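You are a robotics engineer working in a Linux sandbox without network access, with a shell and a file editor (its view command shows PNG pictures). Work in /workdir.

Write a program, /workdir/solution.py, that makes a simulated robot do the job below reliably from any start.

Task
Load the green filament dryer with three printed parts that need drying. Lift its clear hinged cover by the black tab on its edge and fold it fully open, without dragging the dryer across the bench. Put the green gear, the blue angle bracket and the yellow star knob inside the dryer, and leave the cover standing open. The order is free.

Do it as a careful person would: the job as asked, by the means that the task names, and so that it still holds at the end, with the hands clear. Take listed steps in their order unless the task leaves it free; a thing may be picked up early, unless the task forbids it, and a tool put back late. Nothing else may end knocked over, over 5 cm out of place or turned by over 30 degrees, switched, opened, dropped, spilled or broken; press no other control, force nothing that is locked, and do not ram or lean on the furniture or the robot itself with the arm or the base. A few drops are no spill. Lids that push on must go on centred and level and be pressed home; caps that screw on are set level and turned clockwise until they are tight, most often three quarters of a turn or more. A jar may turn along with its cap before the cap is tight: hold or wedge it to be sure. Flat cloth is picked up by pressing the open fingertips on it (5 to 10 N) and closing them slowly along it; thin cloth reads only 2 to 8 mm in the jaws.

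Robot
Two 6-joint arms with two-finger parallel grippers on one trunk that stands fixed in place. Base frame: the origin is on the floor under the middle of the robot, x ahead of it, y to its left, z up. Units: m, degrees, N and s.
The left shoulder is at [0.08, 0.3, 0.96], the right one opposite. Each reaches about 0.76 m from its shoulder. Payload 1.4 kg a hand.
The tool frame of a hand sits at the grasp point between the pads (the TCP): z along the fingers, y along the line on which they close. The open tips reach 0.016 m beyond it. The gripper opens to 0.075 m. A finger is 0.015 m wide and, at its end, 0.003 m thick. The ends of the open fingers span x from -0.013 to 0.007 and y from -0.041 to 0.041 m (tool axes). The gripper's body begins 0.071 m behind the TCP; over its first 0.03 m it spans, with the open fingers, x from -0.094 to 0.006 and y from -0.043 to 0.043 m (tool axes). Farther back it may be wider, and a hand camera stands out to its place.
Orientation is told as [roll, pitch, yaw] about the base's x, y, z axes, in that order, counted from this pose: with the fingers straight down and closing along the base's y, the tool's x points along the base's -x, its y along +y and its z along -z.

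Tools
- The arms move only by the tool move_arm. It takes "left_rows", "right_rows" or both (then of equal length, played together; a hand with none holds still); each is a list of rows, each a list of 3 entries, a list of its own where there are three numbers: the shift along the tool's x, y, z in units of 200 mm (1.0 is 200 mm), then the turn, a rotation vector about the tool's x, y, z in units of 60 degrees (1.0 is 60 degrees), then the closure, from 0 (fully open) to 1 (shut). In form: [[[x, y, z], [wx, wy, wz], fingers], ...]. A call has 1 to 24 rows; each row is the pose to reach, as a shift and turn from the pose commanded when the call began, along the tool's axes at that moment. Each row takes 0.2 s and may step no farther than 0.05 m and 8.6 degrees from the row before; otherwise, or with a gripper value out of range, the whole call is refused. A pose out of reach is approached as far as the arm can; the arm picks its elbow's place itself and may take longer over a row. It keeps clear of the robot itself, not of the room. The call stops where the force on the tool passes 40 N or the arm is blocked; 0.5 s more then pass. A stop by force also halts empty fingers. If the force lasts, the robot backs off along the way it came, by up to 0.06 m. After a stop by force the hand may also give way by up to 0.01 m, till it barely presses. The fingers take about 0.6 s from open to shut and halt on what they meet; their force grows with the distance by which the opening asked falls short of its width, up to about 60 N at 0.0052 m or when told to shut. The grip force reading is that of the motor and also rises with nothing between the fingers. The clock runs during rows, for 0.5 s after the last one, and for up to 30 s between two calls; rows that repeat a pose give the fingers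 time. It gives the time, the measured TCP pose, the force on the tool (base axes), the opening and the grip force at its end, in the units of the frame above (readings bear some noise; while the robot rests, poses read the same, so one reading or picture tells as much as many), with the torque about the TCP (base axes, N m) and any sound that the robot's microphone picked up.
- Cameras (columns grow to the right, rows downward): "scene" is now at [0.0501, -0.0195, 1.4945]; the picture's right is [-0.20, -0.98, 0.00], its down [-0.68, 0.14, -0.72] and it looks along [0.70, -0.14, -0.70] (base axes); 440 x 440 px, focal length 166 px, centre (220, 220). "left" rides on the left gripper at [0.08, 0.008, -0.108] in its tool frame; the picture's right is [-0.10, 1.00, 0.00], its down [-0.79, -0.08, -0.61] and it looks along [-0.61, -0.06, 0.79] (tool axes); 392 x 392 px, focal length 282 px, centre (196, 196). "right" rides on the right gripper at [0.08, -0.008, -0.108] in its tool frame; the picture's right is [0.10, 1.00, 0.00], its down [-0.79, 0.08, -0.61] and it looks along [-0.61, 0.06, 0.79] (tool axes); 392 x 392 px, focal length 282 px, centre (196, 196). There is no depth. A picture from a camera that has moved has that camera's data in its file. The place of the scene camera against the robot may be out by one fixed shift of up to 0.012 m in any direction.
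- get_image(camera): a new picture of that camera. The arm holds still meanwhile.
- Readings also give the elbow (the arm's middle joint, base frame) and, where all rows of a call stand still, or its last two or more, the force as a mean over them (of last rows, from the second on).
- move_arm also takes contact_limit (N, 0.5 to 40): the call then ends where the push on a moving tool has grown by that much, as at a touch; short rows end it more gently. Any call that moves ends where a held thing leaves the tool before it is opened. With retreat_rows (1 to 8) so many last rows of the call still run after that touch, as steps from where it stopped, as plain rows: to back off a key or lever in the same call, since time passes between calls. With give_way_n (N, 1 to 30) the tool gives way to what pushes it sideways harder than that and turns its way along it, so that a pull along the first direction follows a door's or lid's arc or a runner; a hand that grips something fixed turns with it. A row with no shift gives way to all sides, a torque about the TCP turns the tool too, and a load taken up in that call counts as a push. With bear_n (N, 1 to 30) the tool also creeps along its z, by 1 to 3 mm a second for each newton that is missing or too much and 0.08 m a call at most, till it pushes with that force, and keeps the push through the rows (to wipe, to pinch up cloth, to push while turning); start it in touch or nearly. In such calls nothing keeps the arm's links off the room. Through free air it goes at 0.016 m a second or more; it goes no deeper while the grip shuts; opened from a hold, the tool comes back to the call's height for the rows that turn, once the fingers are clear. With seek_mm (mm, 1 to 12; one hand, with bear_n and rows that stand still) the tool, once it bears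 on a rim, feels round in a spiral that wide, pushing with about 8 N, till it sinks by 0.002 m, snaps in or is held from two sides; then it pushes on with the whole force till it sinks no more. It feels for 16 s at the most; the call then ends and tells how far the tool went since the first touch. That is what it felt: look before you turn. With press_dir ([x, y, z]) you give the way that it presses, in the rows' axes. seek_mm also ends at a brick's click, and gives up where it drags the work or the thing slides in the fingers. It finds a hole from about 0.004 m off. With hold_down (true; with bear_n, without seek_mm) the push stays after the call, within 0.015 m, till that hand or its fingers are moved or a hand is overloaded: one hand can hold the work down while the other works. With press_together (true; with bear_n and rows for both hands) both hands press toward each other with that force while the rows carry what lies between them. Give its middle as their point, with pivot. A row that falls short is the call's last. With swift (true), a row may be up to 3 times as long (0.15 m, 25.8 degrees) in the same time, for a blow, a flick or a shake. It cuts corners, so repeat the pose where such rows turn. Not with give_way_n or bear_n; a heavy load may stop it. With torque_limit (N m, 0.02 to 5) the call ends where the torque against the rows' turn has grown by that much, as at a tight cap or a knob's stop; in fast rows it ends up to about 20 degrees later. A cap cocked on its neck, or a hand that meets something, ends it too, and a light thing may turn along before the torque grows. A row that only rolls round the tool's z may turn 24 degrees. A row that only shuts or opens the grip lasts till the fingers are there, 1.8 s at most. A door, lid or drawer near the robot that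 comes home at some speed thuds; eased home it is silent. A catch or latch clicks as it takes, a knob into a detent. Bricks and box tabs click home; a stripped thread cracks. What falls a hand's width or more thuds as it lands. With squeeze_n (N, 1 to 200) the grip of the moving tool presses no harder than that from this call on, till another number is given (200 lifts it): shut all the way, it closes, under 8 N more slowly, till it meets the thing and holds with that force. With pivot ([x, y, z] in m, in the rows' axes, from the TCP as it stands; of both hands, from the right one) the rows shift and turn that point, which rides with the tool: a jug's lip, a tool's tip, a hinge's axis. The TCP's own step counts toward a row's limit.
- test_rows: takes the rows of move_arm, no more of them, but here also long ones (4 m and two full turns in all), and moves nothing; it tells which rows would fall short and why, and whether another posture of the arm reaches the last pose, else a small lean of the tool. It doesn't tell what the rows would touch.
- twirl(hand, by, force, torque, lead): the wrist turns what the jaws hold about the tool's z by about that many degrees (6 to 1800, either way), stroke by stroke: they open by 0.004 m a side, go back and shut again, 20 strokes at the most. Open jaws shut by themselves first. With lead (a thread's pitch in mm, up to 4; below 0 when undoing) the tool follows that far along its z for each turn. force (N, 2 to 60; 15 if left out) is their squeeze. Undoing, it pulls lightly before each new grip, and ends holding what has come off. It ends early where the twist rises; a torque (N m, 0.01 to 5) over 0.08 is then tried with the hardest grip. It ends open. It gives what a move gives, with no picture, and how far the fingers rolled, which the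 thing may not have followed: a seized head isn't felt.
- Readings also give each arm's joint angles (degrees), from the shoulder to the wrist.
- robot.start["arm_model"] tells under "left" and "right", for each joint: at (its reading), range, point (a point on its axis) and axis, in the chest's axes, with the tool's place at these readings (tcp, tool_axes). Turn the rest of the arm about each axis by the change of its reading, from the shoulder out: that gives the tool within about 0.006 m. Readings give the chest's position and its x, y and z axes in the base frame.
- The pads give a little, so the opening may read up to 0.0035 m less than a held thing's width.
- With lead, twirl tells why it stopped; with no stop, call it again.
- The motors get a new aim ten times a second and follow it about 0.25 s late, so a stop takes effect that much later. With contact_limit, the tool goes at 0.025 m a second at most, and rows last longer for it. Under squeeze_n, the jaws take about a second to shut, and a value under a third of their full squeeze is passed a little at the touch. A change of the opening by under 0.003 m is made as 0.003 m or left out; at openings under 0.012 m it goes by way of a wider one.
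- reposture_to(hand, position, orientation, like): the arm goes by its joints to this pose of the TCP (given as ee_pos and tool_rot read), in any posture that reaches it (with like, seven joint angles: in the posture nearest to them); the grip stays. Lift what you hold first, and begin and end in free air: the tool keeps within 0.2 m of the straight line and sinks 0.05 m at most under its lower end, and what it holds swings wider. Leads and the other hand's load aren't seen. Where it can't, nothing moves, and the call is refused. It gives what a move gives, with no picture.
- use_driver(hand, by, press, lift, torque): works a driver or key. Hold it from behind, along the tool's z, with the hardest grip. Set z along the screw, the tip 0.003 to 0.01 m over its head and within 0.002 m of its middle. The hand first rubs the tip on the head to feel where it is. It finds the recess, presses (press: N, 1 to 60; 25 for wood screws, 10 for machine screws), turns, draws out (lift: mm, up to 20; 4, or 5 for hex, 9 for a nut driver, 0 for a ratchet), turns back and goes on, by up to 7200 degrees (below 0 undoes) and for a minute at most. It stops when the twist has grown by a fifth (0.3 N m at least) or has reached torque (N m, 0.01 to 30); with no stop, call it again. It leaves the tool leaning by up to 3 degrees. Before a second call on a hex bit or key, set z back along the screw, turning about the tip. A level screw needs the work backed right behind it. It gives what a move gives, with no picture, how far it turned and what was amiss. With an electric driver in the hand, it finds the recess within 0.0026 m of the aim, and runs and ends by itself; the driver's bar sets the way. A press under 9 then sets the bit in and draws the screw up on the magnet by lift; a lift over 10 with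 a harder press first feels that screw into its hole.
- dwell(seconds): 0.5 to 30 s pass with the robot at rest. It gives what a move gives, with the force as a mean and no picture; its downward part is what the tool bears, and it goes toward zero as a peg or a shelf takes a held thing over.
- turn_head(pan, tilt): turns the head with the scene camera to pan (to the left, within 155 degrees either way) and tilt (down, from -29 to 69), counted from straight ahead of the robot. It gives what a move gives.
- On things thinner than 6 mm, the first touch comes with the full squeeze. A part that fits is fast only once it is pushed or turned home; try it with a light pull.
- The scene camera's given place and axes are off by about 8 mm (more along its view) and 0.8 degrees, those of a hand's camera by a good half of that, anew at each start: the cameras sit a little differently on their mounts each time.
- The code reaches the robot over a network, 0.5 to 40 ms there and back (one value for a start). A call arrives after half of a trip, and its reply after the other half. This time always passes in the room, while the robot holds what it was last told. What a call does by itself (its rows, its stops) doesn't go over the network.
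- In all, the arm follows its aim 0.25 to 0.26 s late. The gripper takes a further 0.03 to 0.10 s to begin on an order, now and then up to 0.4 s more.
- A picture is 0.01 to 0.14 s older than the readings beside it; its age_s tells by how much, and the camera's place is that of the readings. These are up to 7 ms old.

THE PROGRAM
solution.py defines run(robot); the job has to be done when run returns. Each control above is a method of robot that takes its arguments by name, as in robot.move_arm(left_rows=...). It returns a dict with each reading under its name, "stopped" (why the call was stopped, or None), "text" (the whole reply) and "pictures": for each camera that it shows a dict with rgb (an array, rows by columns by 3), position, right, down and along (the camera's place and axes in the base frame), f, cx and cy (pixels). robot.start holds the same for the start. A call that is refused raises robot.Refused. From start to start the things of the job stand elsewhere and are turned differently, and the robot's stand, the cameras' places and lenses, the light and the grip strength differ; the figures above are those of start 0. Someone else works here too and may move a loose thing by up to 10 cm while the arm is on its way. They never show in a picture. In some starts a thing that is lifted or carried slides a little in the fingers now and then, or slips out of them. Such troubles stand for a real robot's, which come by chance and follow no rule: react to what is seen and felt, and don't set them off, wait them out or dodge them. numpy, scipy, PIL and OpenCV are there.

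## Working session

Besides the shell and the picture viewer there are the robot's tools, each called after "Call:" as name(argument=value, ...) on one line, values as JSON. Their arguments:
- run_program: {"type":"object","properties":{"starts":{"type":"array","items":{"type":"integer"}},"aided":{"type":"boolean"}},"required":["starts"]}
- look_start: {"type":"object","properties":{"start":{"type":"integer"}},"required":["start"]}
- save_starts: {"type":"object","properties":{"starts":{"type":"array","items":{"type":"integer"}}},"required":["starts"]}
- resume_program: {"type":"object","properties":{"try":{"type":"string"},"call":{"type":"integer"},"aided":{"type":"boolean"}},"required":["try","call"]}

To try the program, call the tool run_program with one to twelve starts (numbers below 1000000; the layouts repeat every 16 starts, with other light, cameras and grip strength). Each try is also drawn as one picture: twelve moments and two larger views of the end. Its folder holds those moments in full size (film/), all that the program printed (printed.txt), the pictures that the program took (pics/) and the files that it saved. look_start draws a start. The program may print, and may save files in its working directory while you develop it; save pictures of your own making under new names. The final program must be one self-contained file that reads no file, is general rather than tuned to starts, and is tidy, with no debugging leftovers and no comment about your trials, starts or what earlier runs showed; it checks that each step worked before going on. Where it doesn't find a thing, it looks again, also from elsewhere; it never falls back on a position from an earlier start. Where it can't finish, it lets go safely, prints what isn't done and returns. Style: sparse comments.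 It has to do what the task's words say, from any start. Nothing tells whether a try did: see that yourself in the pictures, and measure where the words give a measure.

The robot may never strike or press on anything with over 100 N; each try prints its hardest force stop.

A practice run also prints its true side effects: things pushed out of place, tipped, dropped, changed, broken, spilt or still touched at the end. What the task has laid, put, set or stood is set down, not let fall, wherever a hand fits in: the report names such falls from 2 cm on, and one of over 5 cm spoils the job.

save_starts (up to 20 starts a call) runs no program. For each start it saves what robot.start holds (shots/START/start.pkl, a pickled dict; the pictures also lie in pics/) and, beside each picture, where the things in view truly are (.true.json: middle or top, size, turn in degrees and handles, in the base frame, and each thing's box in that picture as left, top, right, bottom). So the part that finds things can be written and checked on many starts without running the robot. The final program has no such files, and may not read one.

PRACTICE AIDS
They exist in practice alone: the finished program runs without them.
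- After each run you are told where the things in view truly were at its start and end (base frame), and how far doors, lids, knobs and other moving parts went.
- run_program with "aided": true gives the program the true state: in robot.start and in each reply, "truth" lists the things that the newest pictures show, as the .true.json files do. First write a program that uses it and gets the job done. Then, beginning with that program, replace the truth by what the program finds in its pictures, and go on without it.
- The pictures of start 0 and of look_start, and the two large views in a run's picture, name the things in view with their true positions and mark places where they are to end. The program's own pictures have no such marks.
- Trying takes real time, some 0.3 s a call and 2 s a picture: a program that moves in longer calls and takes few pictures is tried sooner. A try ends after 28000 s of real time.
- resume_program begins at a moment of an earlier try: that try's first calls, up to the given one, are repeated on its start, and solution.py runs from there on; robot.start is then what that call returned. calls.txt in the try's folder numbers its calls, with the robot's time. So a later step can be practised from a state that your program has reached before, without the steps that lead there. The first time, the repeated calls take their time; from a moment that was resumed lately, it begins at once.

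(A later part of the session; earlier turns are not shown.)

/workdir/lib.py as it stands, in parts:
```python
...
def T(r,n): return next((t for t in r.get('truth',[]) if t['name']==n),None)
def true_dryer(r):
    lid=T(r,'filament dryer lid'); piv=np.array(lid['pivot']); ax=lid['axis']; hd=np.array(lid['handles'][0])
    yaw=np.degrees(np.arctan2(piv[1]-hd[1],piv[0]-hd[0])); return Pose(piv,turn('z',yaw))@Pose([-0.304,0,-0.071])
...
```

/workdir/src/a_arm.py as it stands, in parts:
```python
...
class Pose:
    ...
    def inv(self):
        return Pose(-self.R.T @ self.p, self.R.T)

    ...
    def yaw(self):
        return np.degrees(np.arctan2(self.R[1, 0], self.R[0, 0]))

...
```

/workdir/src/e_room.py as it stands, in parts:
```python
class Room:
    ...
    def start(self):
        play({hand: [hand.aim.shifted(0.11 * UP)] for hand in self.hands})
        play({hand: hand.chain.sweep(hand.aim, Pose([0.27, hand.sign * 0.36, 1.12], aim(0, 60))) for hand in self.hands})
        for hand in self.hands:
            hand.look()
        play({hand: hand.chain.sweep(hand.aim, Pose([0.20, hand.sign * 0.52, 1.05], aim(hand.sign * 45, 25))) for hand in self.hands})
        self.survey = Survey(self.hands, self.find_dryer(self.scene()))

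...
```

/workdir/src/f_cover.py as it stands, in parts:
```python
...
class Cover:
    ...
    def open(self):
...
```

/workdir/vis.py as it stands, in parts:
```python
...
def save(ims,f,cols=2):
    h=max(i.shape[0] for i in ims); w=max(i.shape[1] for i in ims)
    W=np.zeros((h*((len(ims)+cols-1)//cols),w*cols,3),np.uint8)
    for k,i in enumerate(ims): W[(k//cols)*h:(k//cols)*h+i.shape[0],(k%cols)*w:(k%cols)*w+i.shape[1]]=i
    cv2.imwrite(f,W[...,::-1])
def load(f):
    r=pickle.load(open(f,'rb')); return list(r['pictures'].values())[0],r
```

```bash
cd /workdir && cat src/c_models.py src/d_hand.py src/e_room.py src/f_cover.py
```

```text
# Finger sections in mm: height along the tool's z, front and back edge in x, thickness.
FINGER = [(16, 5.5, -7, 3), (8, 5.5, -13, 5), (-8, 5.5, -25, 8), (-25, 5.5, -45, 15), (-42, 5.5, -94, 22), (-62, 6, -94, 23)]

# The dryer's frame sits under the middle of its front face, x to the back; the cover's on the hinge.
BODY = [block((0, -125, 2.7), (44, 125, 70), 5.5), block((44, -125, 2.7), (304, 125, 70), 3)]
DISPLAY = block((-1, -32.6, 20.3), (-1, 49, 39.1))
SWITCH = block((-9.1, 83.4, 15), (-1.8, 98.6, 44.7))
HINGE = vec(0.304, 0, 0.070)
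TAB = block((-284.5, -28, 8.7), (-259, 28, 17), 2)
WELL_FLOOR = 0.030


def fingers(gap):
    pieces = []
    for side in (1, -1):
        rings = [vec([front, 0, z], [back, 0, z], [front, thick, z], [back, 3, z]) for z, front, back, thick in FINGER]
        rings = [(ring / 1000 + (0, gap / 2, 0)) * (1, side, 1) for ring in rings]
        pieces += [np.r_[a, b] for a, b in zip(rings, rings[1:])]
    return pieces


def cover(angle):
    return Pose(HINGE, turn("y", angle))


def dryer_marks(shut):
    marks = [("olive", BODY, 200), ("light", [DISPLAY], 80), ("red", [SWITCH], 40)]
    return marks + [("dark", [cover(0)(TAB)], 80)] if shut else marks


class Hand:
    """An arm driven in true places: its joint readings are corrected by their estimated offsets."""

    def __init__(self, robot, side):
        self.robot, self.side = robot, side
        self.sign = 1 if side == "left" else -1
        self.chain = Chain(robot.start["arm_model"][side], robot.start["chest position"])
        self.offsets = np.zeros(6)
        self.closure = 0.0
        self.read(robot.start)
        self.command = self.reading
        view = View(robot.start["pictures"][side])
        self.mount = self.told_mount = self.reading.inv() @ view.pose
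        self.backdrop, self.calibrated = view.rgb, False

    def read(self, reply):
        key = self.side + "_"
        self.reading = Pose(reply[key + "ee_pos"], turn("xyz", *reply[key + "tool_rot"]) @ TOOL_DOWN)
        self.gap = reply[key + "finger_gap"]

    def corrected(self, pose, way=1):
        q = self.chain.joints(pose)
        return pose if q is None else self.chain.pose(q + way * self.offsets)

    @property
    def pose(self):
        return self.corrected(self.reading)

    @property
    def aim(self):
        return self.corrected(self.command)

    def slack(self, pose):
        return min(self.chain.slack(pose), self.chain.slack(self.corrected(pose, -1)))

    def follow(self, poses, **options):
        return play({self: poses}, **options)

    def straight(self, goal, step=0.03, **options):
        return self.follow(line(self.aim, goal, step), **options)

    def swing(self, goal):
        return self.follow(self.chain.sweep(self.aim, goal) + [goal])

    def shift(self, goal, step=0.012, **options):
        """Go straight to the goal, aiming off by as much as the arm now trails its aim."""
        aim, pose = self.aim, self.pose
        return self.straight(Pose(goal.p + aim.p - pose.p, aim.R @ pose.R.T @ goal.R), step, **options)

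    def settle(self, goal, within=0.002):
        for _ in range(4):
            distance, angle = self.pose.gap_to(goal)
            if distance < within and angle < 1.5:
                break
            if not self.shift(goal):
                return False
        return True

    def grip(self, gap, **options):
        self.closure = float(np.clip(1 - gap / 0.075, 0, 1))
        return self.follow([self.aim] * 2, **options)

    def calibrate(self, picture):
        """Find where the camera sits from the open fingers, which stay dark in every picture."""
        self.backdrop = np.maximum(self.backdrop, picture["rgb"])
        view = View(dict(picture, rgb=self.backdrop))
        view.pose = self.told_mount
        view.free[int(0.62 * len(view.free)):] = 0
        ends = [piece for piece in fingers(0.075) if piece[:, 2].min() > -0.03]
        tool, share = view.fit([("dark", ends, 300)], Pose([0, 0, 0]), 0.005, 0.5, 0.5)
        if share > 0.6:
            self.mount = tool.inv() @ self.told_mount
        self.calibrated = share > 0.85

    def look(self):
        picture = self.robot.get_image(camera=self.side)["pictures"][self.side]
        if not self.calibrated and self.gap > 0.074:
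            self.calibrate(picture)
        view = View(picture)
        self.reading = view.pose @ self.told_mount.inv()
        view.pose = self.pose @ self.mount
        view.free[view.mask([self.pose(piece) for piece in fingers(self.gap)], 3)] = 0
        view.free[int(0.72 * len(view.free)):] = 0
        return view


def play(paths, **options):
    """Move the hands through their poses together; False if the robot was stopped or fell short."""
    paths = {hand: [hand.corrected(pose, -1) for pose in poses] for hand, poses in paths.items()}
    for hand, poses in paths.items():
        paths[hand] = [step for a, b in zip([hand.command] + poses, poses) for step in line(a, b, 0.048, 8.4)]
    count = max(len(poses) for poses in paths.values())
    for first in range(0, count, 24):
        rows = {}
        for hand, poses in paths.items():
            part = [poses[min(k, len(poses) - 1)] for k in range(first, min(first + 24, count))]
            steps = [hand.command.inv() @ pose for pose in part]
            rows[hand.side + "_rows"] = [
                [(step.p / 0.2).tolist(), (np.degrees(rotvec(step.R)) / 60).tolist(), hand.closure] for step in steps]
        reply = hand.robot.move_arm(**rows, **options)
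        short = reply["stopped"] or any("out of reach" in key for key in reply)
        for hand, poses in paths.items():
            hand.read(reply)
            hand.command = hand.reading if short else poses[min(first + 24, len(poses)) - 1]
        if short:
            return False
    return True


class Survey:
    """Kalman estimate of the dryer's place on the bench and of both arms' joint offsets."""

    def __init__(self, hands, dryer):
        self.hands = hands
        self.state = np.r_[np.zeros(12), dryer.p[:2], dryer.yaw()]
        self.cov = np.diag(np.r_[[1.2, 1.2, 0.8, 1.5, 1.6, 2.5] * 2, 0.014, 0.014, 0.8] ** 2)
        for k, hand in enumerate(hands):
            hand.offsets = self.state[6 * k:6 * k + 6]

    @staticmethod
    def place(state):
        return Pose([state[12], state[13], BENCH], turn("z", state[14]))

    @property
    def dryer(self):
        return self.place(self.state)

    def moved_to(self, dryer):
        self.state[12:] = *dryer.p[:2], dryer.yaw()
        self.cov[12:], self.cov[:, 12:] = 0, 0
        self.cov[12:, 12:] = np.diag(vec(0.02, 0.02, 3) ** 2)

    def update(self, hand, seen):
        """Take in the dryer's pose as this hand sees it; False if it does not agree with what is known."""
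        q, k = hand.chain.joints(hand.reading), 6 * self.hands.index(hand)
        measured = seen.inv() @ hand.pose

        def miss(state):
            tool = self.place(state).inv() @ hand.chain.pose(q + state[k:k + 6])
            return np.r_[(measured.p - tool.p) / 0.002, np.degrees(rotvec(measured.R @ tool.R.T)) / 0.5]

        error = miss(self.state)
        slope = np.array([error - miss(self.state + d) for d in 1e-4 * np.eye(15)]).T * 1e4
        inverse = np.linalg.inv(slope @ self.cov @ slope.T + np.eye(6))
        if error @ inverse @ error > 35:
            return False
        gain = self.cov @ slope.T @ inverse
        self.state += gain @ error
        self.cov -= gain @ slope @ self.cov
        return True


class Room:
    def __init__(self, robot):
        self.robot = robot
        self.hands = [Hand(robot, "left"), Hand(robot, "right")]
        self.survey = None
        self.shut = True

    @property
    def dryer(self):
        return self.survey.dryer

    def ready(self, hand):
        return Pose([0.27, hand.sign * 0.30, 1.08], aim(0, 35))

    def park(self, hand):
        hand.swing(self.ready(hand))
        hand.swing(Pose([0.20, hand.sign * 0.52, 1.05], aim(hand.sign * 45, 25)))

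    def scene(self):
        return View(self.robot.get_image(camera="scene")["pictures"]["scene"])

    def find_dryer(self, view, tilt=0.0):
        best, most = None, 0.55
        for spot in view.spots("red", 0.8, BENCH + 0.03, 0.008, 0.035):
            guess = Pose(spot - SWITCH.mean(0))
            pose, share = view.fit(dryer_marks(self.shut), guess, vec(0.012, 0.012, 0.003 * tilt), tilt, 10, [1])
            if share > most:
                best, most = pose, share
        return best

    def start(self):
        play({hand: [hand.aim.shifted(0.11 * UP)] for hand in self.hands})
        play({hand: hand.chain.sweep(hand.aim, Pose([0.27, hand.sign * 0.36, 1.12], aim(0, 60))) for hand in self.hands})
        for hand in self.hands:
            hand.look()
        play({hand: hand.chain.sweep(hand.aim, Pose([0.20, hand.sign * 0.52, 1.05], aim(hand.sign * 45, 25))) for hand in self.hands})
        self.survey = Survey(self.hands, self.find_dryer(self.scene()))

    def sight_dryer(self, hand, point=UP * 0):
        """The dryer's pose, placed so that its point lies where this hand sees it."""
        view = hand.look()
        seen, share = view.fit(dryer_marks(self.shut), self.dryer, 0.012, 2.5, 2.5)
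        in_tool = hand.pose.inv() @ seen
        if share < 0.5 or not self.survey.update(hand, seen):
            raise Failed("dryer")
        return self.dryer.shifted((hand.pose @ in_tool)(point) - self.dryer(point))

    def face_dryer(self, hand):
        hand.swing(self.ready(hand))
        hand.swing(self.dryer @ Pose([-0.05, hand.sign * 0.02, 0.13], aim(0, 38)))
        self.sight_dryer(hand)


PINCH = vec(-0.003, 0, 0.008)  # tool point that holds the tab
CORNER = vec(0.004, 0, 0.015)  # lowest corner of a leaning hand's fingertips
TIP = vec(0, 0, 0.016)
TAB_SIDE = vec(-0.277, 0, 0.013)
TAB_FACE = vec(-0.276, 0, 0.0087)
FULLY_OPEN = 98.0
MOST_LAG = 0.102  # an arm that trails its aim by more is stopped as blocked


class Cover:
    """Opens the cover: one hand holds the dryer down while the other works the tab."""

    def __init__(self, room):
        self.room = room
        top = room.dryer(cover(FULLY_OPEN)(TAB_FACE))
        self.puller, self.holder = sorted(room.hands, key=lambda hand: np.linalg.norm(top - hand.chain.base))
        self.bearing = None

    def angle_of(self, point, on_cover):
        """The cover's angle at which its point comes nearest to a place."""
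        x, _, z = self.room.dryer.inv()(point) - HINGE
        return np.degrees(np.arctan2(z, -x) - np.arctan2(on_cover[2], -on_cover[0]))

    def on_tab(self, dryer, angle):
        lean = np.interp(angle, [0, 15, 30, 60, 82], [42, 45, 60, 88, 106])
        return holding(PINCH, dryer(cover(angle)(TAB_SIDE)), dryer.R @ aim(0, lean))

    def pressing(self, force):
        way = self.room.dryer.R @ vec(0.12, -0.05 * self.holder.sign, -1)
        aims = (self.holder.chain.loaded(self.bearing, CORNER, f * way) for f in np.arange(force, 0, -0.5))
        return next(pose for pose in aims if self.bearing.gap_to(pose)[0] < MOST_LAG)

    def pulling(self, rest, force):
        """Pull up, and the more toward the robot, where the arm is stiffer, the harder the pull."""
        for back in np.arange(0.25, 0.8, 0.05):
            pose = self.puller.chain.loaded(rest, PINCH, self.room.dryer.R @ vec(-back, 0, 1) * force)
            if rest.gap_to(pose)[0] < MOST_LAG:
                return pose

    def hold_down(self):
        hand, room = self.holder, self.room
        spot = vec(0.016, hand.sign * 0.100, 0.070)
        R = aim(-hand.sign * 15, 41, -hand.sign * 14)
        room.face_dryer(hand)
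        hand.swing(room.dryer @ holding(CORNER, spot + vec(-0.04, 0, 0.045), R))
        dryer = room.sight_dryer(hand, spot)
        hand.closure = 1.0
        hand.swing(dryer @ holding(CORNER, spot + 0.03 * UP, R))
        hand.settle(dryer @ holding(CORNER, spot + 0.012 * UP, R), 0.004)
        hand.shift(dryer @ holding(CORNER, spot - 0.004 * UP, R), 0.005)
        self.bearing = hand.aim
        hand.straight(self.pressing(4), 0.006)

    def take_tab(self):
        hand, room = self.puller, self.room
        room.face_dryer(hand)
        hand.swing(self.on_tab(room.dryer, 0).shifted(room.dryer.R @ vec(-0.030, 0, 0.018)))
        for away in (vec(-0.012, 0, 0.007), vec(0, 0, 0)):
            dryer = room.sight_dryer(hand, cover(0)(TAB_SIDE))
            hand.settle(self.on_tab(dryer, 0).shifted(dryer.R @ away))
        hand.grip(0, squeeze_n=45)
        return abs(hand.gap - 0.056) < 0.004

    def unlatch(self):
        hand, rest, start = self.puller, self.puller.aim, self.puller.pose(PINCH)
        for force in range(8, 33, 2):
            pull, press = self.pulling(rest, force), self.pressing(force)
            if pull is None:
                break
            moved = play({hand: line(hand.aim, pull, 0.01), self.holder: line(self.holder.aim, press, 0.015)})
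            if not moved or hand.gap < 0.05:
                return False
            if (hand.pose(PINCH) - start)[2] > 0.015:
                print("catch", force)
                return True
        return False

    def swing_up(self, start):
        hand, dryer = self.puller, self.room.dryer
        dryer = dryer.shifted(start - dryer(cover(0)(TAB_SIDE)))
        angles = np.arange(self.angle_of(hand.pose(PINCH), TAB_SIDE) + 2, 88, 3)
        arc = [self.on_tab(dryer, angle) for angle in angles]
        arc = arc[:next((k for k, pose in enumerate(arc) if hand.slack(pose) < 4), None)]
        hand.follow(line(hand.aim, arc[0], 0.01), squeeze_n=20)
        self.holder.straight(self.pressing(8), 0.015)
        hand.follow(arc[1:])
        return hand.gap > 0.05

    def let_go(self):
        hand = self.puller
        hand.grip(0.075)
        hand.straight(hand.aim.shifted(self.room.dryer.R @ vec(-0.055, 0, 0.012)), 0.015)

    def at_tab(self, place):
        """The pose of shut fingertips at a place, pointing away from the shoulder for the longest reach."""
        chain = self.puller.chain
        x, y, _ = place - chain.base
        return holding(TIP, place, aim(np.degrees(np.arctan2(y, x)), 100))

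    def see_tab(self, angle):
        """The cover's angle, and the dryer's pose that puts the tab where the hand sees it."""
        dryer = self.room.dryer
        tab = Pose(TAB_FACE)
        guess = dryer @ cover(angle) @ tab
        seen, share = self.puller.look().fit([("dark", [TAB - TAB_FACE], 120)], guess, 0.012, 2, 1)
        if share < 0.55:
            return None, None
        angle = self.angle_of(seen.p, TAB_FACE)
        return angle, dryer.shifted(seen.p - dryer(cover(angle)(TAB_FACE)))

    def fold_back(self, angle):
        hand, dryer = self.puller, self.room.dryer
        for attempt in range(4):
            back = self.at_tab(dryer(cover(angle)(TAB_FACE - 0.035 * UP)))
            hand.closure = 0.0
            hand.straight(back, 0.015)
            angle, dryer = self.see_tab(angle)
            print("angle", angle)
            if angle is None or angle > FULLY_OPEN - 2:
                return angle
            hand.grip(0)
            hand.settle(self.at_tab(dryer(cover(angle)(TAB_FACE - 0.010 * UP))), 0.003)
            trim = hand.aim.p - hand.pose.p
            angles = np.linspace(angle, FULLY_OPEN + 0.5, int((FULLY_OPEN - angle) / 1.2) + 2)
            hand.follow([self.at_tab(dryer(cover(a)(TAB_FACE))).shifted(trim) for a in angles])
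            angle = self.angle_of(hand.pose(TIP), TAB_FACE)
            hand.straight(self.at_tab(dryer(cover(angle)(TAB_FACE - 0.035 * UP))), 0.015)

    def open(self):
        self.hold_down()
        if not self.take_tab():
            raise Failed("tab")
        start = self.puller.pose(PINCH)
        if not self.unlatch():
            raise Failed("catch")
        self.swing_up(start)
        angle = self.angle_of(self.puller.pose(PINCH), TAB_SIDE)
        self.let_go()
        self.fold_back(angle)
        self.holder.straight(self.bearing.shifted(0.03 * UP), 0.015)
        self.room.park(self.holder)
        self.room.park(self.puller)
```

```bash
cd /workdir && cat dev.py e6.py ex.py lib.py vis.py sh.sh mont.py; ls runs shots; ls runs/013*
```

```text
import pickle, sys, traceback, time
np.set_printoptions(precision=4,suppress=True,linewidth=200)
LOGF=open('dev.txt','w')
def log(*a): print(*a,file=LOGF,flush=True)
def T(r,n): return next((t for t in r.get('truth',[]) if t['name']==n),None)
class Spy:
    def __init__(s,robot): s._r=robot; s.last=robot.start; s.n=0; s.pics=0
    def __getattr__(s,k):
        f=getattr(s._r,k)
        if k in('start','Refused'): return f
        def call(**kw):
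            r=f(**kw); s.n+=1
            if k=='get_image':
                s.pics+=1; pickle.dump({'pictures':r['pictures'],'truth':r.get('truth',[]),'state':{a:b for a,b in s.last.items() if a not in('pictures','truth','text','arm_model')},'side':kw['camera']},open(f'p{s.pics:03d}_{kw["camera"]}.pkl','wb'))
            else: s.last=r
            return r
        return call
def where(skip=2):
    return '>'.join(f.name for f in traceback.extract_stack()[:-skip] if f.name not in('<module>','run','follow','straight','play','_play','call','main') and 'solution' in f.filename)[-46:]
_play=play
def play(paths,**o):
    ok=_play(paths,**o)
    for h in paths:
        r=h.robot.last; lid=T(r,'filament dryer lid'); d=T(r,'filament dryer')
        extra=[(k,v) for k,v in r.items() if 'out of reach' in k or 'sound' in k or 'hear' in k]
        log(h.robot.n,h.side[0],r['clock'],where(),h.pose.p.round(3),'e',((h.pose.p-h.aim.p)*1000).round(0),'F',np.round(r[h.side+'_wrist_force']),'gap',h.gap,r[h.side+'_grasp_force'],r['stopped'] or '',extra or '',f"lid {lid['now']}" if lid else '',(d['centre'],d['yaw'],d['tilt']) if d else '')
    return ok
_fit=View.fit
def fit(v,marks,guess,*a,**k):
    pose,share=_fit(v,marks,guess,*a,**k); fit.n+=1
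    log('   fit',fit.n,where(),marks[0][0],'share %.2f'%share,'at',pose.p.round(4),'moved',((pose.p-guess.p)*1000).round(1),np.degrees(rotvec(pose.R@guess.R.T)).round(1))
    if share>0.35 or v.rgb.shape[0]==392:
        im=cv2.resize(v.rgb,None,fx=2,fy=2,interpolation=cv2.INTER_CUBIC)
        P,n,e,c,seen=v.edges(marks,pose,2.5); px=v.project(pose(P))
        for a,b,w,s,nn in zip(px,e,c,seen,n):
            if s>0.5: cv2.circle(im,tuple(np.int32(((a+.5)*2-.5)*16)),14,(255,0,255) if w>0.5 and abs((a-b)@nn)<1.2 else (0,255,255),-1,cv2.LINE_AA,4)
        cv2.imwrite(f'fit{fit.n:03d}.jpg',im[...,::-1])
    return pose,share
fit.n=0; View.fit=fit
_upd=Survey.update
def upd(s,h,seen):
    ok=_upd(s,h,seen); log('   survey',ok,h.offsets.round(1),s.state[12:].round(4)); return ok
Survey.update=upd
def run(robot):
    room=Room(Spy(robot)); room.start(); Cover(room).open()
import sys
open('/workdir/solution.py','w').write(''.join(open(f).read() for f in sys.argv[1:]))
import glob
from vis import *
for _f in sorted(glob.glob('/workdir/src/*.py')): exec(compile(open(_f).read(),_f,'exec'))
STARTS=(0,1,3,4,6,7,9,10,13,14)
def T(r,n): return next((t for t in r.get('truth',[]) if t['name']==n),None)
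def true_dryer(r):
    lid=T(r,'filament dryer lid'); piv=np.array(lid['pivot']); ax=lid['axis']; hd=np.array(lid['handles'][0])
    yaw=np.degrees(np.arctan2(piv[1]-hd[1],piv[0]-hd[0])); return Pose(piv,turn('z',yaw))@Pose([-0.304,0,-0.071])
def overlay(v,marks,pose,k=2,im=None,reach=2.5):
    if im is None: im=cv2.resize(v.rgb,None,fx=k,fy=k,interpolation=cv2.INTER_CUBIC)
    P,n,e,c,seen=v.edges(marks,pose,reach); px=v.project(pose(P))
    for a,b,w,s,nn in zip(px,e,c,seen,n):
        if s<0.5: continue
        ok=w>0.5 and abs((a-b)@nn)<1.2
        cv2.circle(im,tuple(np.int32(((a+.5)*k-.5)*16)),14,(255,0,255) if ok else (0,255,255),-1,cv2.LINE_AA,4)
    return im
import numpy as np, cv2, pickle, json
np.set_printoptions(precision=4,suppress=True,linewidth=200)
def camR(p): return np.array([p['right'],p['down'],p['along']],float)
def proj(p,X):
    q=(np.atleast_2d(X)-p['position'])@camR(p).T
    return np.c_[p['cx']+p['f']*q[:,0]/q[:,2],p['cy']+p['f']*q[:,1]/q[:,2]]
def box(lo,hi):
    c=np.array([[x,y,z] for x in(lo[0],hi[0]) for y in(lo[1],hi[1]) for z in(lo[2],hi[2])])
    return [(c[a],c[b]) for a in range(8) for b in range(a) if bin(a^b).count('1')==1]
def draw(p,segs,k=2,col=(255,0,255),im=None):
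    if im is None: im=cv2.resize(p['rgb'],None,fx=k,fy=k,interpolation=cv2.INTER_CUBIC)
    for a,b in segs:
        X=np.linspace(a,b,20); z=(X-p['position'])@np.array(p['along']); X=X[z>0.02]
        if len(X)>1: cv2.polylines(im,[(proj(p,X)*k*16).astype(np.int32)],False,col,1,cv2.LINE_AA,4)
    return im
def save(ims,f,cols=2):
    h=max(i.shape[0] for i in ims); w=max(i.shape[1] for i in ims)
    W=np.zeros((h*((len(ims)+cols-1)//cols),w*cols,3),np.uint8)
    for k,i in enumerate(ims): W[(k//cols)*h:(k//cols)*h+i.shape[0],(k%cols)*w:(k%cols)*w+i.shape[1]]=i
    cv2.imwrite(f,W[...,::-1])
def load(f):
    r=pickle.load(open(f,'rb')); return list(r['pictures'].values())[0],r
#!/bin/bash
# sh.sh RUN from to
grep -v -E 'calibrate|find_dryer' runs/$1/dev.txt | sed -n "$2,$3p" | sed -E 's/open>//; s/gap ([0-9.]+) ([0-9.]+)/g\1 \2/; s/ +/ /g; s/\. /  /g; s/ +/ /g; s/; the commanded pose is now the measured one//; s/, 0.885\]/]/' | cut -c1-${4:-170}
import sys
from PIL import Image, ImageDraw
def mont(files,out,cols=4,size=None):
    ims=[Image.open(f).convert('RGB') for f in files]
    s=size or max(i.size[0] for i in ims)
    W=Image.new('RGB',(cols*s,((len(ims)+cols-1)//cols)*s))
    for k,(im,f) in enumerate(zip(ims,files)):
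        im=im.resize((s,int(s*im.size[1]/im.size[0])),Image.BICUBIC); ImageDraw.Draw(im).text((2,2),'/'.join(f.split('/')[-3:])[-34:],fill=(255,0,255))
        W.paste(im,((k%cols)*s,(k//cols)*s))
    W.save(out)
if __name__=='__main__':
    mont(sys.argv[4:],sys.argv[1],int(sys.argv[2]),int(sys.argv[3]))
runs:
002_start1
003_start0
004_start0
005_start0
006_start0
007_start0
008_start0
009_start0
009_start1
009_start10
009_start13
009_start14
009_start3
009_start4
009_start6
009_start7
009_start9
010_start0
011_start0
012_start0
013_start0
013_start14
013_start3
014_start3

shots:
0
1
10
11
12
13
14
15
2
3
4
5
6
7
8
9
runs/013_start0:
calls.txt
dev.txt
film
film.png
fit001.jpg
fit002.jpg
fit006.jpg
fit009.jpg
fit010.jpg
fit011.jpg
fit012.jpg
fit013.jpg
fit014.jpg
fit015.jpg
fit016.jpg
fit017.jpg
fit018.jpg
fit019.jpg
fit020.jpg
fit021.jpg
fit022.jpg
p001_left.pkl
p002_right.pkl
p003_scene.pkl
p004_right.pkl
p005_right.pkl
p006_left.pkl
p007_left.pkl
p008_left.pkl
p009_left.pkl
p010_left.pkl
pics
printed.txt
solution.py

runs/013_start14:
calls.txt
dev.txt
film
film.png
fit001.jpg
fit002.jpg
fit005.jpg
fit008.jpg
fit009.jpg
p001_left.pkl
p002_right.pkl
p003_scene.pkl
p004_right.pkl
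pics
printed.txt
solution.py

runs/013_start3:
calls.txt
dev.txt
film
film.png
fit001.jpg
fit002.jpg
fit003.jpg
fit004.jpg
fit006.jpg
fit007.jpg
fit008.jpg
fit009.jpg
fit010.jpg
fit011.jpg
fit012.jpg
fit013.jpg
p001_left.pkl
p002_right.pkl
p003_scene.pkl
p004_left.pkl
p005_left.pkl
p006_right.pkl
p007_right.pkl
p008_right.pkl
p009_right.pkl
p010_right.pkl
pics
printed.txt
solution.py
```

View /workdir/runs/013_start0/film.png

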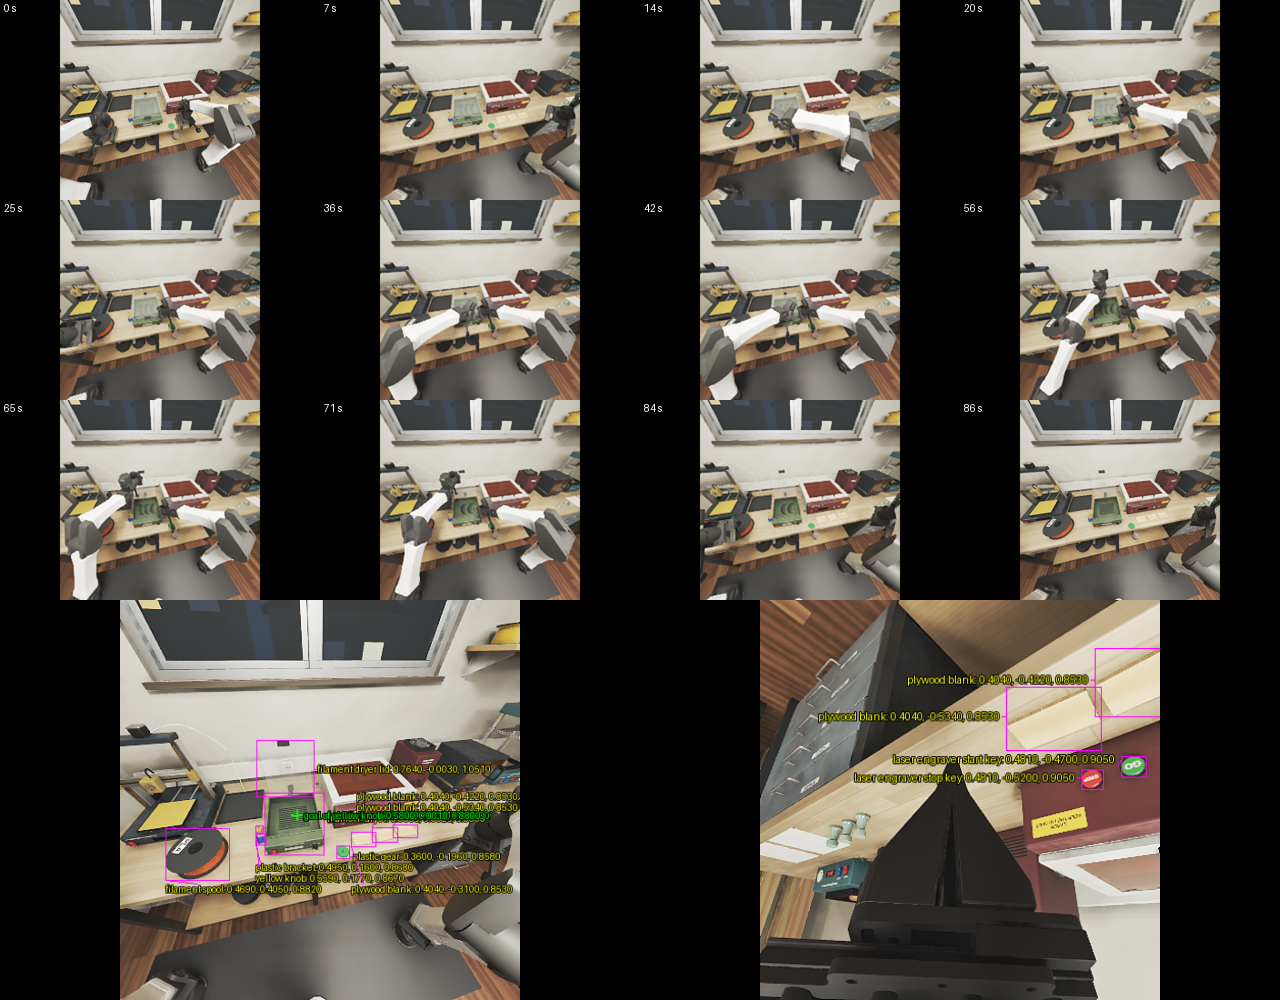

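```bash
cd /workdir && git add -A src *.py *.md *.sh >/dev/null 2>&1; git commit -qm ctx2 ; ./sh.sh 013_start0 1 80 200; python3 -c "
import json
for t in json.load(open('shots/0/pics/000_scene.true.json')): print(t)
" 2>&1 | cut -c1-420; ls shots/0 shots/0/pics
```

```text
1 l 1.2 start [0.305 0.303 0.992] e [-1 0 -3.] F [ 0 0 -2.] g0.075 0.0 lid -0.0 ([0.553, 0.0], -90.0, 0)
1 r 1.2 start [ 0.304 -0.303 0.989] e [-3 -1 -5.] F [-2 0 -3.] g0.075 0.0 lid -0.0 ([0.553, 0.0], -90.0, 0)
2 l 3.6 start [0.269 0.359 1.122] e [-1 -1 2.] F [ 2 -1 3.] g0.075 0.1 lid -0.0 ([0.553, 0.0], -90.0, 0)
2 r 3.6 start [ 0.27 -0.36 1.121] e [-0 -0 1.] F [-1 -2 4.] g0.075 0.1 lid -0.0 ([0.553, 0.0], -90.0, 0)
5 l 6.9 start [0.202 0.52 1.049] e [ 2 -0 -1.] F [-2 -5 -5.] g0.075 0.0 lid -0.0 ([0.553, 0.0], -90.0, 0)
5 r 6.9 start [ 0.201 -0.518 1.049] e [ 1 2 -1.] F [-1 2 -2.] g0.075 0.1 lid -0.0 ([0.553, 0.0], -90.0, 0)
7 r 11.0 hold_down>face_dryer>swing [ 0.271 -0.3 1.08 ] e [ 1 -0 1.] F [ 2 -1 3.] g0.075 0.1 lid -0.0 ([0.553, 0.0], -90.0, 0)
8 r 14.2 hold_down>face_dryer>swing [ 0.336 -0.008 0.977] e [-3 -2 -3.] F [-2 -3 -1.] g0.075 0.0 lid -0.0 ([0.553, 0.0], -90.0, 0)
 fit 10 hold_down>face_dryer>sight_dryer olive share 0.78 at [0.404 0.0089 0.8527] moved [14.2 -5.2 2.7] [ 3.5 -0.1 -2.2]
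 survey True [ 0.7 0.2 0.1 1.2 -1 2.6] [ 0.3989 -0.0003 -0.6082]
10 r 16.9 hold_down>swing [ 0.369 -0.106 0.977] e [ 1 -1 -1.] F [3 2 1.] g0.075 0.0 lid -0.0 ([0.553, 0.0], -90.0, 0)
 fit 12 hold_down>sight_dryer olive share 0.59 at [0.3983 0.0034 0.8489] moved [-0.6 3.7 -1.1] [ 0.4 0.6 -0 ]
 survey True [ 0.3 0.3 -0.1 0.8 -0.9 3.4] [ 0.4023 0.0002 -0.4041]
12 r 19.0 hold_down>swing [ 0.41 -0.106 0.964] e [-3 -2 0.] F [-4 -1 -1.] g0.0 42.8 lid -0.0 ([0.553, 0.0], -90.0, 0)
13 r 19.9 hold_down>settle>shift [ 0.416 -0.103 0.952] e [ 1 -1 7.] F [-1 -0 2.] g0.0 42.7 lid -0.0 ([0.553, 0.0], -90.0, 0)
14 r 20.7 hold_down>settle>shift [ 0.412 -0.103 0.944] e [1 0 6.] F [-0 0 2.] g0.0 42.4 lid -0.0 ([0.553, 0.0], -90.0, 0)
15 r 21.8 hold_down>shift [ 0.415 -0.102 0.936] e [ 4 2 12.] F [-0 0 5.] g0.0 43.0 lid -0.0 ([0.553, 0.0], -90.0, 0)
16 r 23.1 hold_down [ 0.414 -0.102 0.935] e [15 10 30.] F [-1 0 9.] g0.0 43.0 lid -0.0 ([0.553, 0.0], -90.0, 0)
17 l 25.4 take_tab>face_dryer>swing [0.271 0.3 1.081] e [1 0 1.] F [1 2 4.] g0.075 0.2 lid -0.0 ([0.553, 0.0], -90.0, 0)
18 l 28.6 take_tab>face_dryer>swing [0.35 0.022 0.978] e [-2 1 -2.] F [-1 3 -2.] g0.075 0.1 lid -0.0 ([0.553, 0.0], -90.0, 0)
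 fit 14 take_tab>face_dryer>sight_dryer olive share 0.80 at [ 0.4035 -0.0115 0.8519] moved [ 1.3 -11.7 1.9] [-3.6 0.7 2.8]
 survey True [-0.4 0 0.2 0.5 1.4 -3.6] [ 0.4027 -0.0003 -0.3579]
20 l 30.7 take_tab>swing [ 0.389 -0.002 0.954] e [-3 -1 -1.] F [-3 4 1.] g0.075 0.1 lid -0.0 ([0.553, 0.0], -90.0, 0)
 fit 16 take_tab>sight_dryer olive share 0.84 at [0.4021 0.0007 0.8508] moved [-0.5 1 0.8] [-0.2 0.3 0.2]
 survey True [-0.5 0.1 0.2 0.4 1.5 -3.6] [ 0.4026 -0.0002 -0.3225]
22 l 32.6 take_tab>settle>shift [0.411 0.002 0.946] e [-3 1 1.] F [-3 4 -2.] g0.075 0.0 lid -0.0 ([0.553, 0.0], -90.0, 0)
23 l 33.4 take_tab>settle>shift [0.411 0.001 0.945] e [-2 2 1.] F [-3 4 -1.] g0.075 0.1 lid -0.0 ([0.553, 0.0], -90.0, 0)
 fit 18 take_tab>sight_dryer olive share 0.79 at [0.4013 0.0008 0.8506] moved [-1.3 1.1 0.6] [-0.5 0.6 -0.6]
 survey True [-0.6 0.2 0.1 0.4 1.9 -3.5] [ 0.4024 0.0002 -0.3189]
25 l 35.3 take_tab>settle>shift [0.421 0.001 0.939] e [-3 2 3.] F [-2 4 -0.] g0.075 0.1 lid -0.0 ([0.553, 0.0], -90.0, 0)
26 l 36.0 take_tab>settle>shift [0.422 0.001 0.939] e [-3 2 5.] F [-2 1 0.] g0.075 0.1 lid -0.0 ([0.553, 0.0], -90.0, 0)
27 l 37.6 take_tab>grip [0.423 0.001 0.938] e [-1 1 4.] F [-6 6 0.] g0.056 43.5 lid 0.0 ([0.553, 0.0], -90.0, 0)
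28 l 39.1 unlatch [ 0.422 -0.001 0.941] e [-14 13 -31.] F [-1 2 -5.] g0.056 43.5 lid 0.0 ([0.553, 0.0], -90.0, 0)
28 r 39.1 unlatch [ 0.414 -0.103 0.934] e [28 17 45.] F [-4 -2 10.] g0.0 42.8 lid 0.0 ([0.553, 0.0], -90.0, 0)
29 l 40.0 unlatch [ 0.422 -0.001 0.941] e [-17 16 -40.] F [-1 1 -6.] g0.056 43.1 lid 0.1 ([0.553, 0.0], -90.0, 0)
29 r 40.0 unlatch [ 0.413 -0.103 0.934] e [35 22 53.] F [-4 -2 13.] g0.0 42.8 lid 0.1 ([0.553, 0.0], -90.0, 0)
30 l 41.0 unlatch [ 0.423 -0.001 0.942] e [-19 18 -50.] F [ 1 -0 -9.] g0.056 43.3 lid 0.1 ([0.553, 0.0], -90.0, 0)
30 r 41.0 unlatch [ 0.413 -0.103 0.933] e [42 27 60.] F [-3 -2 15.] g0.0 43.2 lid 0.1 ([0.553, 0.0], -90.0, 0)
31 l 41.9 unlatch [ 0.423 -0.001 0.942] e [-21 20 -59.] F [ -0 4 -12.] g0.056 43.4 lid 0.1 ([0.553, 0.0], -90.0, 0)
31 r 41.9 unlatch [ 0.413 -0.104 0.932] e [49 30 66.] F [-4 0 17.] g0.0 43.3 lid 0.1 ([0.553, 0.0], -90.0, 0)
32 l 42.8 unlatch [ 0.423 -0.001 0.943] e [-23 23 -69.] F [ -0 2 -12.] g0.056 43.7 lid 0.1 ([0.553, 0.0], -90.0, 0)
32 r 42.8 unlatch [ 0.412 -0.104 0.93 ] e [55 35 71.] F [-5 -2 17.] g0.0 43.2 lid 0.1 ([0.553, 0.0], -90.0, 0)
33 l 43.8 unlatch [ 0.423 -0.001 0.943] e [-25 25 -79.] F [ 2 1 -14.] g0.056 43.6 lid 0.1 ([0.553, 0.0], -90.0, 0)
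33 r 43.8 unlatch [ 0.412 -0.105 0.927] e [63 39 75.] F [-2 -2 20.] g0.0 43.2 lid 0.1 ([0.553, 0.0], -90.0, 0)
34 l 44.5 unlatch [ 0.423 -0.001 0.944] e [-22 27 -84.] F [ 2 1 -15.] g0.056 43.2 lid 0.1 ([0.553, 0.0], -90.0, 0)
34 r 44.5 unlatch [ 0.412 -0.105 0.927] e [63 39 75.] F [-4 -1 20.] g0.0 43.1 lid 0.1 ([0.553, 0.0], -90.0, 0)
35 l 45.2 unlatch [ 0.423 -0.002 0.945] e [-15 30 -86.] F [ 6 -1 -16.] g0.056 43.5 lid 0.2 ([0.553, 0.0], -90.0, 0)
35 r 45.2 unlatch [ 0.412 -0.105 0.927] e [63 39 75.] F [-3 -2 20.] g0.0 43.5 lid 0.2 ([0.553, 0.0], -90.0, 0)
36 l 46.2 unlatch [ 0.421 -0.002 0.944] e [ -1 32 -82.] F [ 11 0 -17.] g0.056 43.4 lid 0.2 ([0.553, 0.0], -90.0, 0)
36 r 46.2 unlatch [ 0.411 -0.105 0.927] e [63 39 75.] F [-3 -1 20.] g0.0 43.3 lid 0.2 ([0.553, 0.0], -90.0, 0)
37 l 47.1 unlatch [ 0.428 -0.003 0.998] e [ 18 34 -27.] F [12 -2 -4.] g0.056 44.2 lid 12.2 ([0.552, 0.0], -90.0, 0)
37 r 47.1 unlatch [ 0.412 -0.105 0.927] e [63 39 75.] F [-3 -2 20.] g0.0 43.4 lid 12.2 ([0.552, 0.0], -90.0, 0)
38 l 48.6 swing_up [0.437 0.001 1.017] e [2 0 9.] F [-2 3 -2.] g0.056 18.3 lid 16.9 ([0.552, 0.0], -90.0, 0)
39 r 50.2 swing_up [ 0.414 -0.103 0.934] e [28 18 45.] F [-3 -2 12.] g0.0 43.3 lid 16.7 ([0.552, 0.0], -90.0, 0)
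40 l 55.5 swing_up [0.697 0.002 1.195] e [-2 3 1.] F [-13 9 -4.] g0.056 18.1 lid 87.6 ([0.552, 0.0], -90.0, 0)
41 l 56.6 let_go>grip [0.696 0 1.194] e [-2 1 -0.] F [-11 6 -3.] g0.075 0.0 lid 98.0 ([0.553, 0.0], -90.0, 0)
42 l 57.9 let_go [ 0.648 -0.003 1.198] e [ 4 -2 -8.] F [ 8 -5 2.] g0.075 0.0 lid 98.0 ([0.553, 0.0], -90.0, 0)
43 l 59.3 fold_back [0.654 0.004 1.184] e [ 4 -2 -7.] F [ 3 -2 -0.] g0.075 0.0 lid 98.0 ([0.553, 0.0], -90.0, 0)
 fit 20 fold_back>see_tab dark share 0.69 at [0.7026 0.007 1.1762] moved [ 3.3 8.4 -19.8] [ 0.2 -0 0.1]
45 l 65.3 fold_back>grip [0.654 0.003 1.182] e [ 3 -2 -9.] F [ 2 -2 -0.] g0.001 0.1 lid 98.0 ([0.553, 0.0], -90.0, 0)
46 l 66.4 fold_back>settle>shift [0.671 0.015 1.184] e [-4 -1 2.] F [-12 3 -4.] g0.001 0.0 lid 98.0 ([0.553, 0.0], -90.0, 0)
47 l 67.3 fold_back>settle>shift [0.679 0.013 1.176] e [-4 -2 5.] F [-11 5 -4.] g0.001 0.1 lid 98.0 ([0.553, 0.0], -90.0, 0)
48 l 69.9 fold_back [0.731 0.01 1.183] e [0 0 0.] F [-3 1 2.] g0.001 0.1 [('left hand out of reach, approached as far as the arm can', 'row 10 (row 10: the arm is stretched; short by 0.008 m and 3.0 d
49 l 71.0 fold_back [0.708 0.019 1.163] e [ 11 6 -12.] F [14 -4 4.] g0.001 0.0 lid 98.0 ([0.558, 0.002], -91.0, 0)
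50 l 72.3 fold_back [0.708 0.019 1.157] e [ 10 5 -18.] F [ 2 -0 -0.] g0.0747 0.2 lid 98.0 ([0.558, 0.002], -91.0, 0)
 fit 22 fold_back>see_tab dark share 0.49 at [ 0.7597 -0.0056 1.2038] moved [13.5 -3.9 10.5] [-1.4 0.7 -0.1]
52 r 74.4 open [ 0.41 -0.104 0.947] e [-2 0 -7.] F [-1 -0 -1.] g0.0 42.6 lid 98.0 ([0.558, 0.002], -91.0, 0)
53 r 76.9 park>swing [ 0.269 -0.3 1.079] e [-1 0 -1.] F [ 1 1 -3.] g0.0 42.8 lid 98.0 ([0.558, 0.002], -91.0, 0)
54 r 79.2 park>swing [ 0.198 -0.518 1.049] e [-2 2 -1.] F [-1 3 -2.] g0.0 42.6 lid 98.0 ([0.558, 0.002], -91.0, 0)
55 l 83.8 park>swing [0.273 0.295 1.074] e [ 3 -5 -6.] F [ 1 -1 3.] g0.0747 0.1 lid 98.0 ([0.558, 0.002], -91.0, 0)
56 l 86.1 park>swing [0.195 0.512 1.04 ] e [ -5 -8 -10.] F [ 1 -2 -3.] g0.0747 0.1 lid 98.0 ([0.558, 0.002], -91.0, 0)
time_s
things
shots/0:
pics
start.pkl

shots/0/pics:
000_left.json
000_left.png
000_left.true.json
000_right.json
000_right.png
000_right.true.json
000_scene.json
000_scene.png
000_scene.true.jsonbash: git: command not found
```

```bash
cd /workdir && mkdir -p bak && cp -r src bak/src_ctx2 && python3 -c "
import json
for t in json.load(open('shots/0/pics/000_scene.true.json'))['things']: print(t)
" 2>&1 | cut -c1-330; python3 - <<'E'
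from lib import *
for s in range(16):
    r=pickle.load(open(f'shots/{s}/start.pkl','rb'))
    th={}
    for c in('scene','left','right'):
        for t in json.load(open(f'shots/{s}/pics/000_{c}.true.json'))['things']: th[t['name']]=t
    d=true_dryer({'truth':list(th.values())})
    o=f"{s:2d} dryer {d.p[:2].round(3)} {d.yaw():5.1f}"
    for n in('plastic gear','plastic bracket','yellow knob','filament spool'):
        t=th.get(n)
        if t: 
            c=np.array(t.get('middle') or [*t['centre'],0]); o+=f" |{n.split()[1][:3]} {c[:2].round(3)} rel {(d.inv()(c)[:2]*1000).round().astype(int)} y{t.get('yaw')} t{t.get('tilt')}" if 'spool' not in n else f" | sp {c[:2].round(3)}"
    print(o)
E
```

```text
{'name': 'filament dryer lid', 'centre': [0.57, 0.0, 0.955], 'handles': [[0.43, 0.0, 0.934]], 'moves': 'turns', 'axis': [0.0, 1.0, 0.0], 'pivot': [0.706, 0.0, 0.921], 'now': -0.0, 'shut_open': [0.0, 98.0], 'box': [157, 205, 224, 264]}
{'name': 'plastic gear', 'centre': [0.36, -0.196, 0.858], 'size': [0.056, 0.056, 0.016], 'yaw': 153.0, 'tilt': 0, 'foot_top_z': [0.85, 0.866], 'box': [238, 270, 252, 284]}
{'name': 'filament dryer well', 'top': [0.575, 0.0, 0.88], 'size': [0.224, 0.236], 'yaw': -90.0}
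{'name': 'plastic bracket', 'centre': [0.495, 0.16, 0.868], 'size': [0.036, 0.036, 0.036], 'yaw': 10.0, 'tilt': 0, 'foot_top_z': [0.85, 0.886], 'box': [149, 257, 161, 269]}
{'name': 'yellow knob', 'centre': [0.559, 0.177, 0.867], 'size': [0.034, 0.035, 0.035], 'yaw': -5.0, 'tilt': 0, 'foot_top_z': [0.85, 0.885], 'box': [149, 248, 157, 256]}
{'name': 'filament dryer', 'centre': [0.553, 0.0, 0.885], 'size': [0.25, 0.305, 0.07], 'yaw': -90.0, 'tilt': 0, 'foot_top_z': [0.85, 0.92], 'box': [160, 212, 226, 282]}
{'name': 'plywood blank', 'centre': [0.404, -0.31, 0.853], 'size': [0.1, 0.06, 0.006], 'yaw': -91.0, 'tilt': 0, 'foot_top_z': [0.85, 0.856], 'box': [254, 258, 271, 271]}
{'name': 'plywood blank', 'centre': [0.404, -0.422, 0.853], 'size': [0.1, 0.06, 0.006], 'yaw': -87.0, 'tilt': 0, 'foot_top_z': [0.85, 0.856], 'box': [288, 250, 305, 263]}
{'name': 'filament spool', 'centre': [0.469, 0.405, 0.882], 'size': [0.196, 0.196, 0.064], 'yaw': 157.0, 'tilt': 0, 'foot_top_z': [0.85, 0.914], 'box': [50, 251, 120, 307]}
{'name': 'filament dryer heat dial', 'centre': [0.391, -0.084, 0.878], 'handles': [[0.386, -0.084, 0.878]], 'moves': 'turns', 'axis': [1.0, 0.0, 0.0], 'pivot': [0.4, -0.084, 0.878], 'now': 0.0, 'shut_open': [0.0, 120.0], 'box': [213, 268, 219, 275]}
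{'name': 'plywood blank', 'centre': [0.404, -0.534, 0.853], 'size': [0.1, 0.06, 0.006], 'yaw': -93.0, 'tilt': 0, 'foot_top_z': [0.85, 0.856], 'box': [300, 248, 327, 261]}
{'name': 'laser engraver lid', 'centre': [0.707, -0.41, 0.987], 'handles': [[0.544, -0.41, 1.023]], 'moves': 'turns', 'axis': [0.0, 1.0, 0.0], 'pivot': [0.89, -0.41, 0.981], 'now': 0.0, 'shut_open': [0.0, 88.0], 'box': [218, 173, 327, 225]}Traceback (most recent call last):
  File "<stdin>", line 12, in <module>
  File "/workdir/src/a_arm.py", line 51, in __call__
    return np.asarray(points, float) @ self.R.T + self.p
           ~~~~~~~~~~~~~~~~~~~~~~~~~~^~~~~~~~~~
ValueError: matmul: Input operand 1 has a mismatch in its core dimension 0, with gufunc signature (n?,k),(k,m?)->(n?,m?) (size 3 is different from 4)
```

```bash
cd /workdir && python3 - <<'E'
from lib import *
ims=[]
for s in (0,3,6,13):
  for n,nm in (('right_gear','plastic gear'),('left_bracket','plastic bracket'),('left_knob','yellow knob')):
    p,r=load(f'runs/009_start{s}/{n}.pkl'); t=T(r,nm)
    if t is None: ims.append(np.zeros((300,300,3),np.uint8)); continue
    b=t['box'] if 'box' in t else None
    b=[v for k,v in t.items() if 'box' in k][0]
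    cx,cy=(b[0]+b[2])/2,(b[1]+b[3])/2
    M=np.array([[3,0,150-3*cx],[0,3,150-3*cy]])
    ims.append(cv2.warpAffine(p['rgb'],M,(300,300),flags=cv2.INTER_CUBIC))
ims=[ims[3*k+j] for j in range(3) for k in range(4)]
save(ims,'/tmp/a.png',4)
E
```

```text
Traceback (most recent call last):
  File "<stdin>", line 8, in <module>
IndexError: list index out of range
```

View /tmp/a.png

```text
The path /tmp/a.png does not exist. Please provide a valid path.
```

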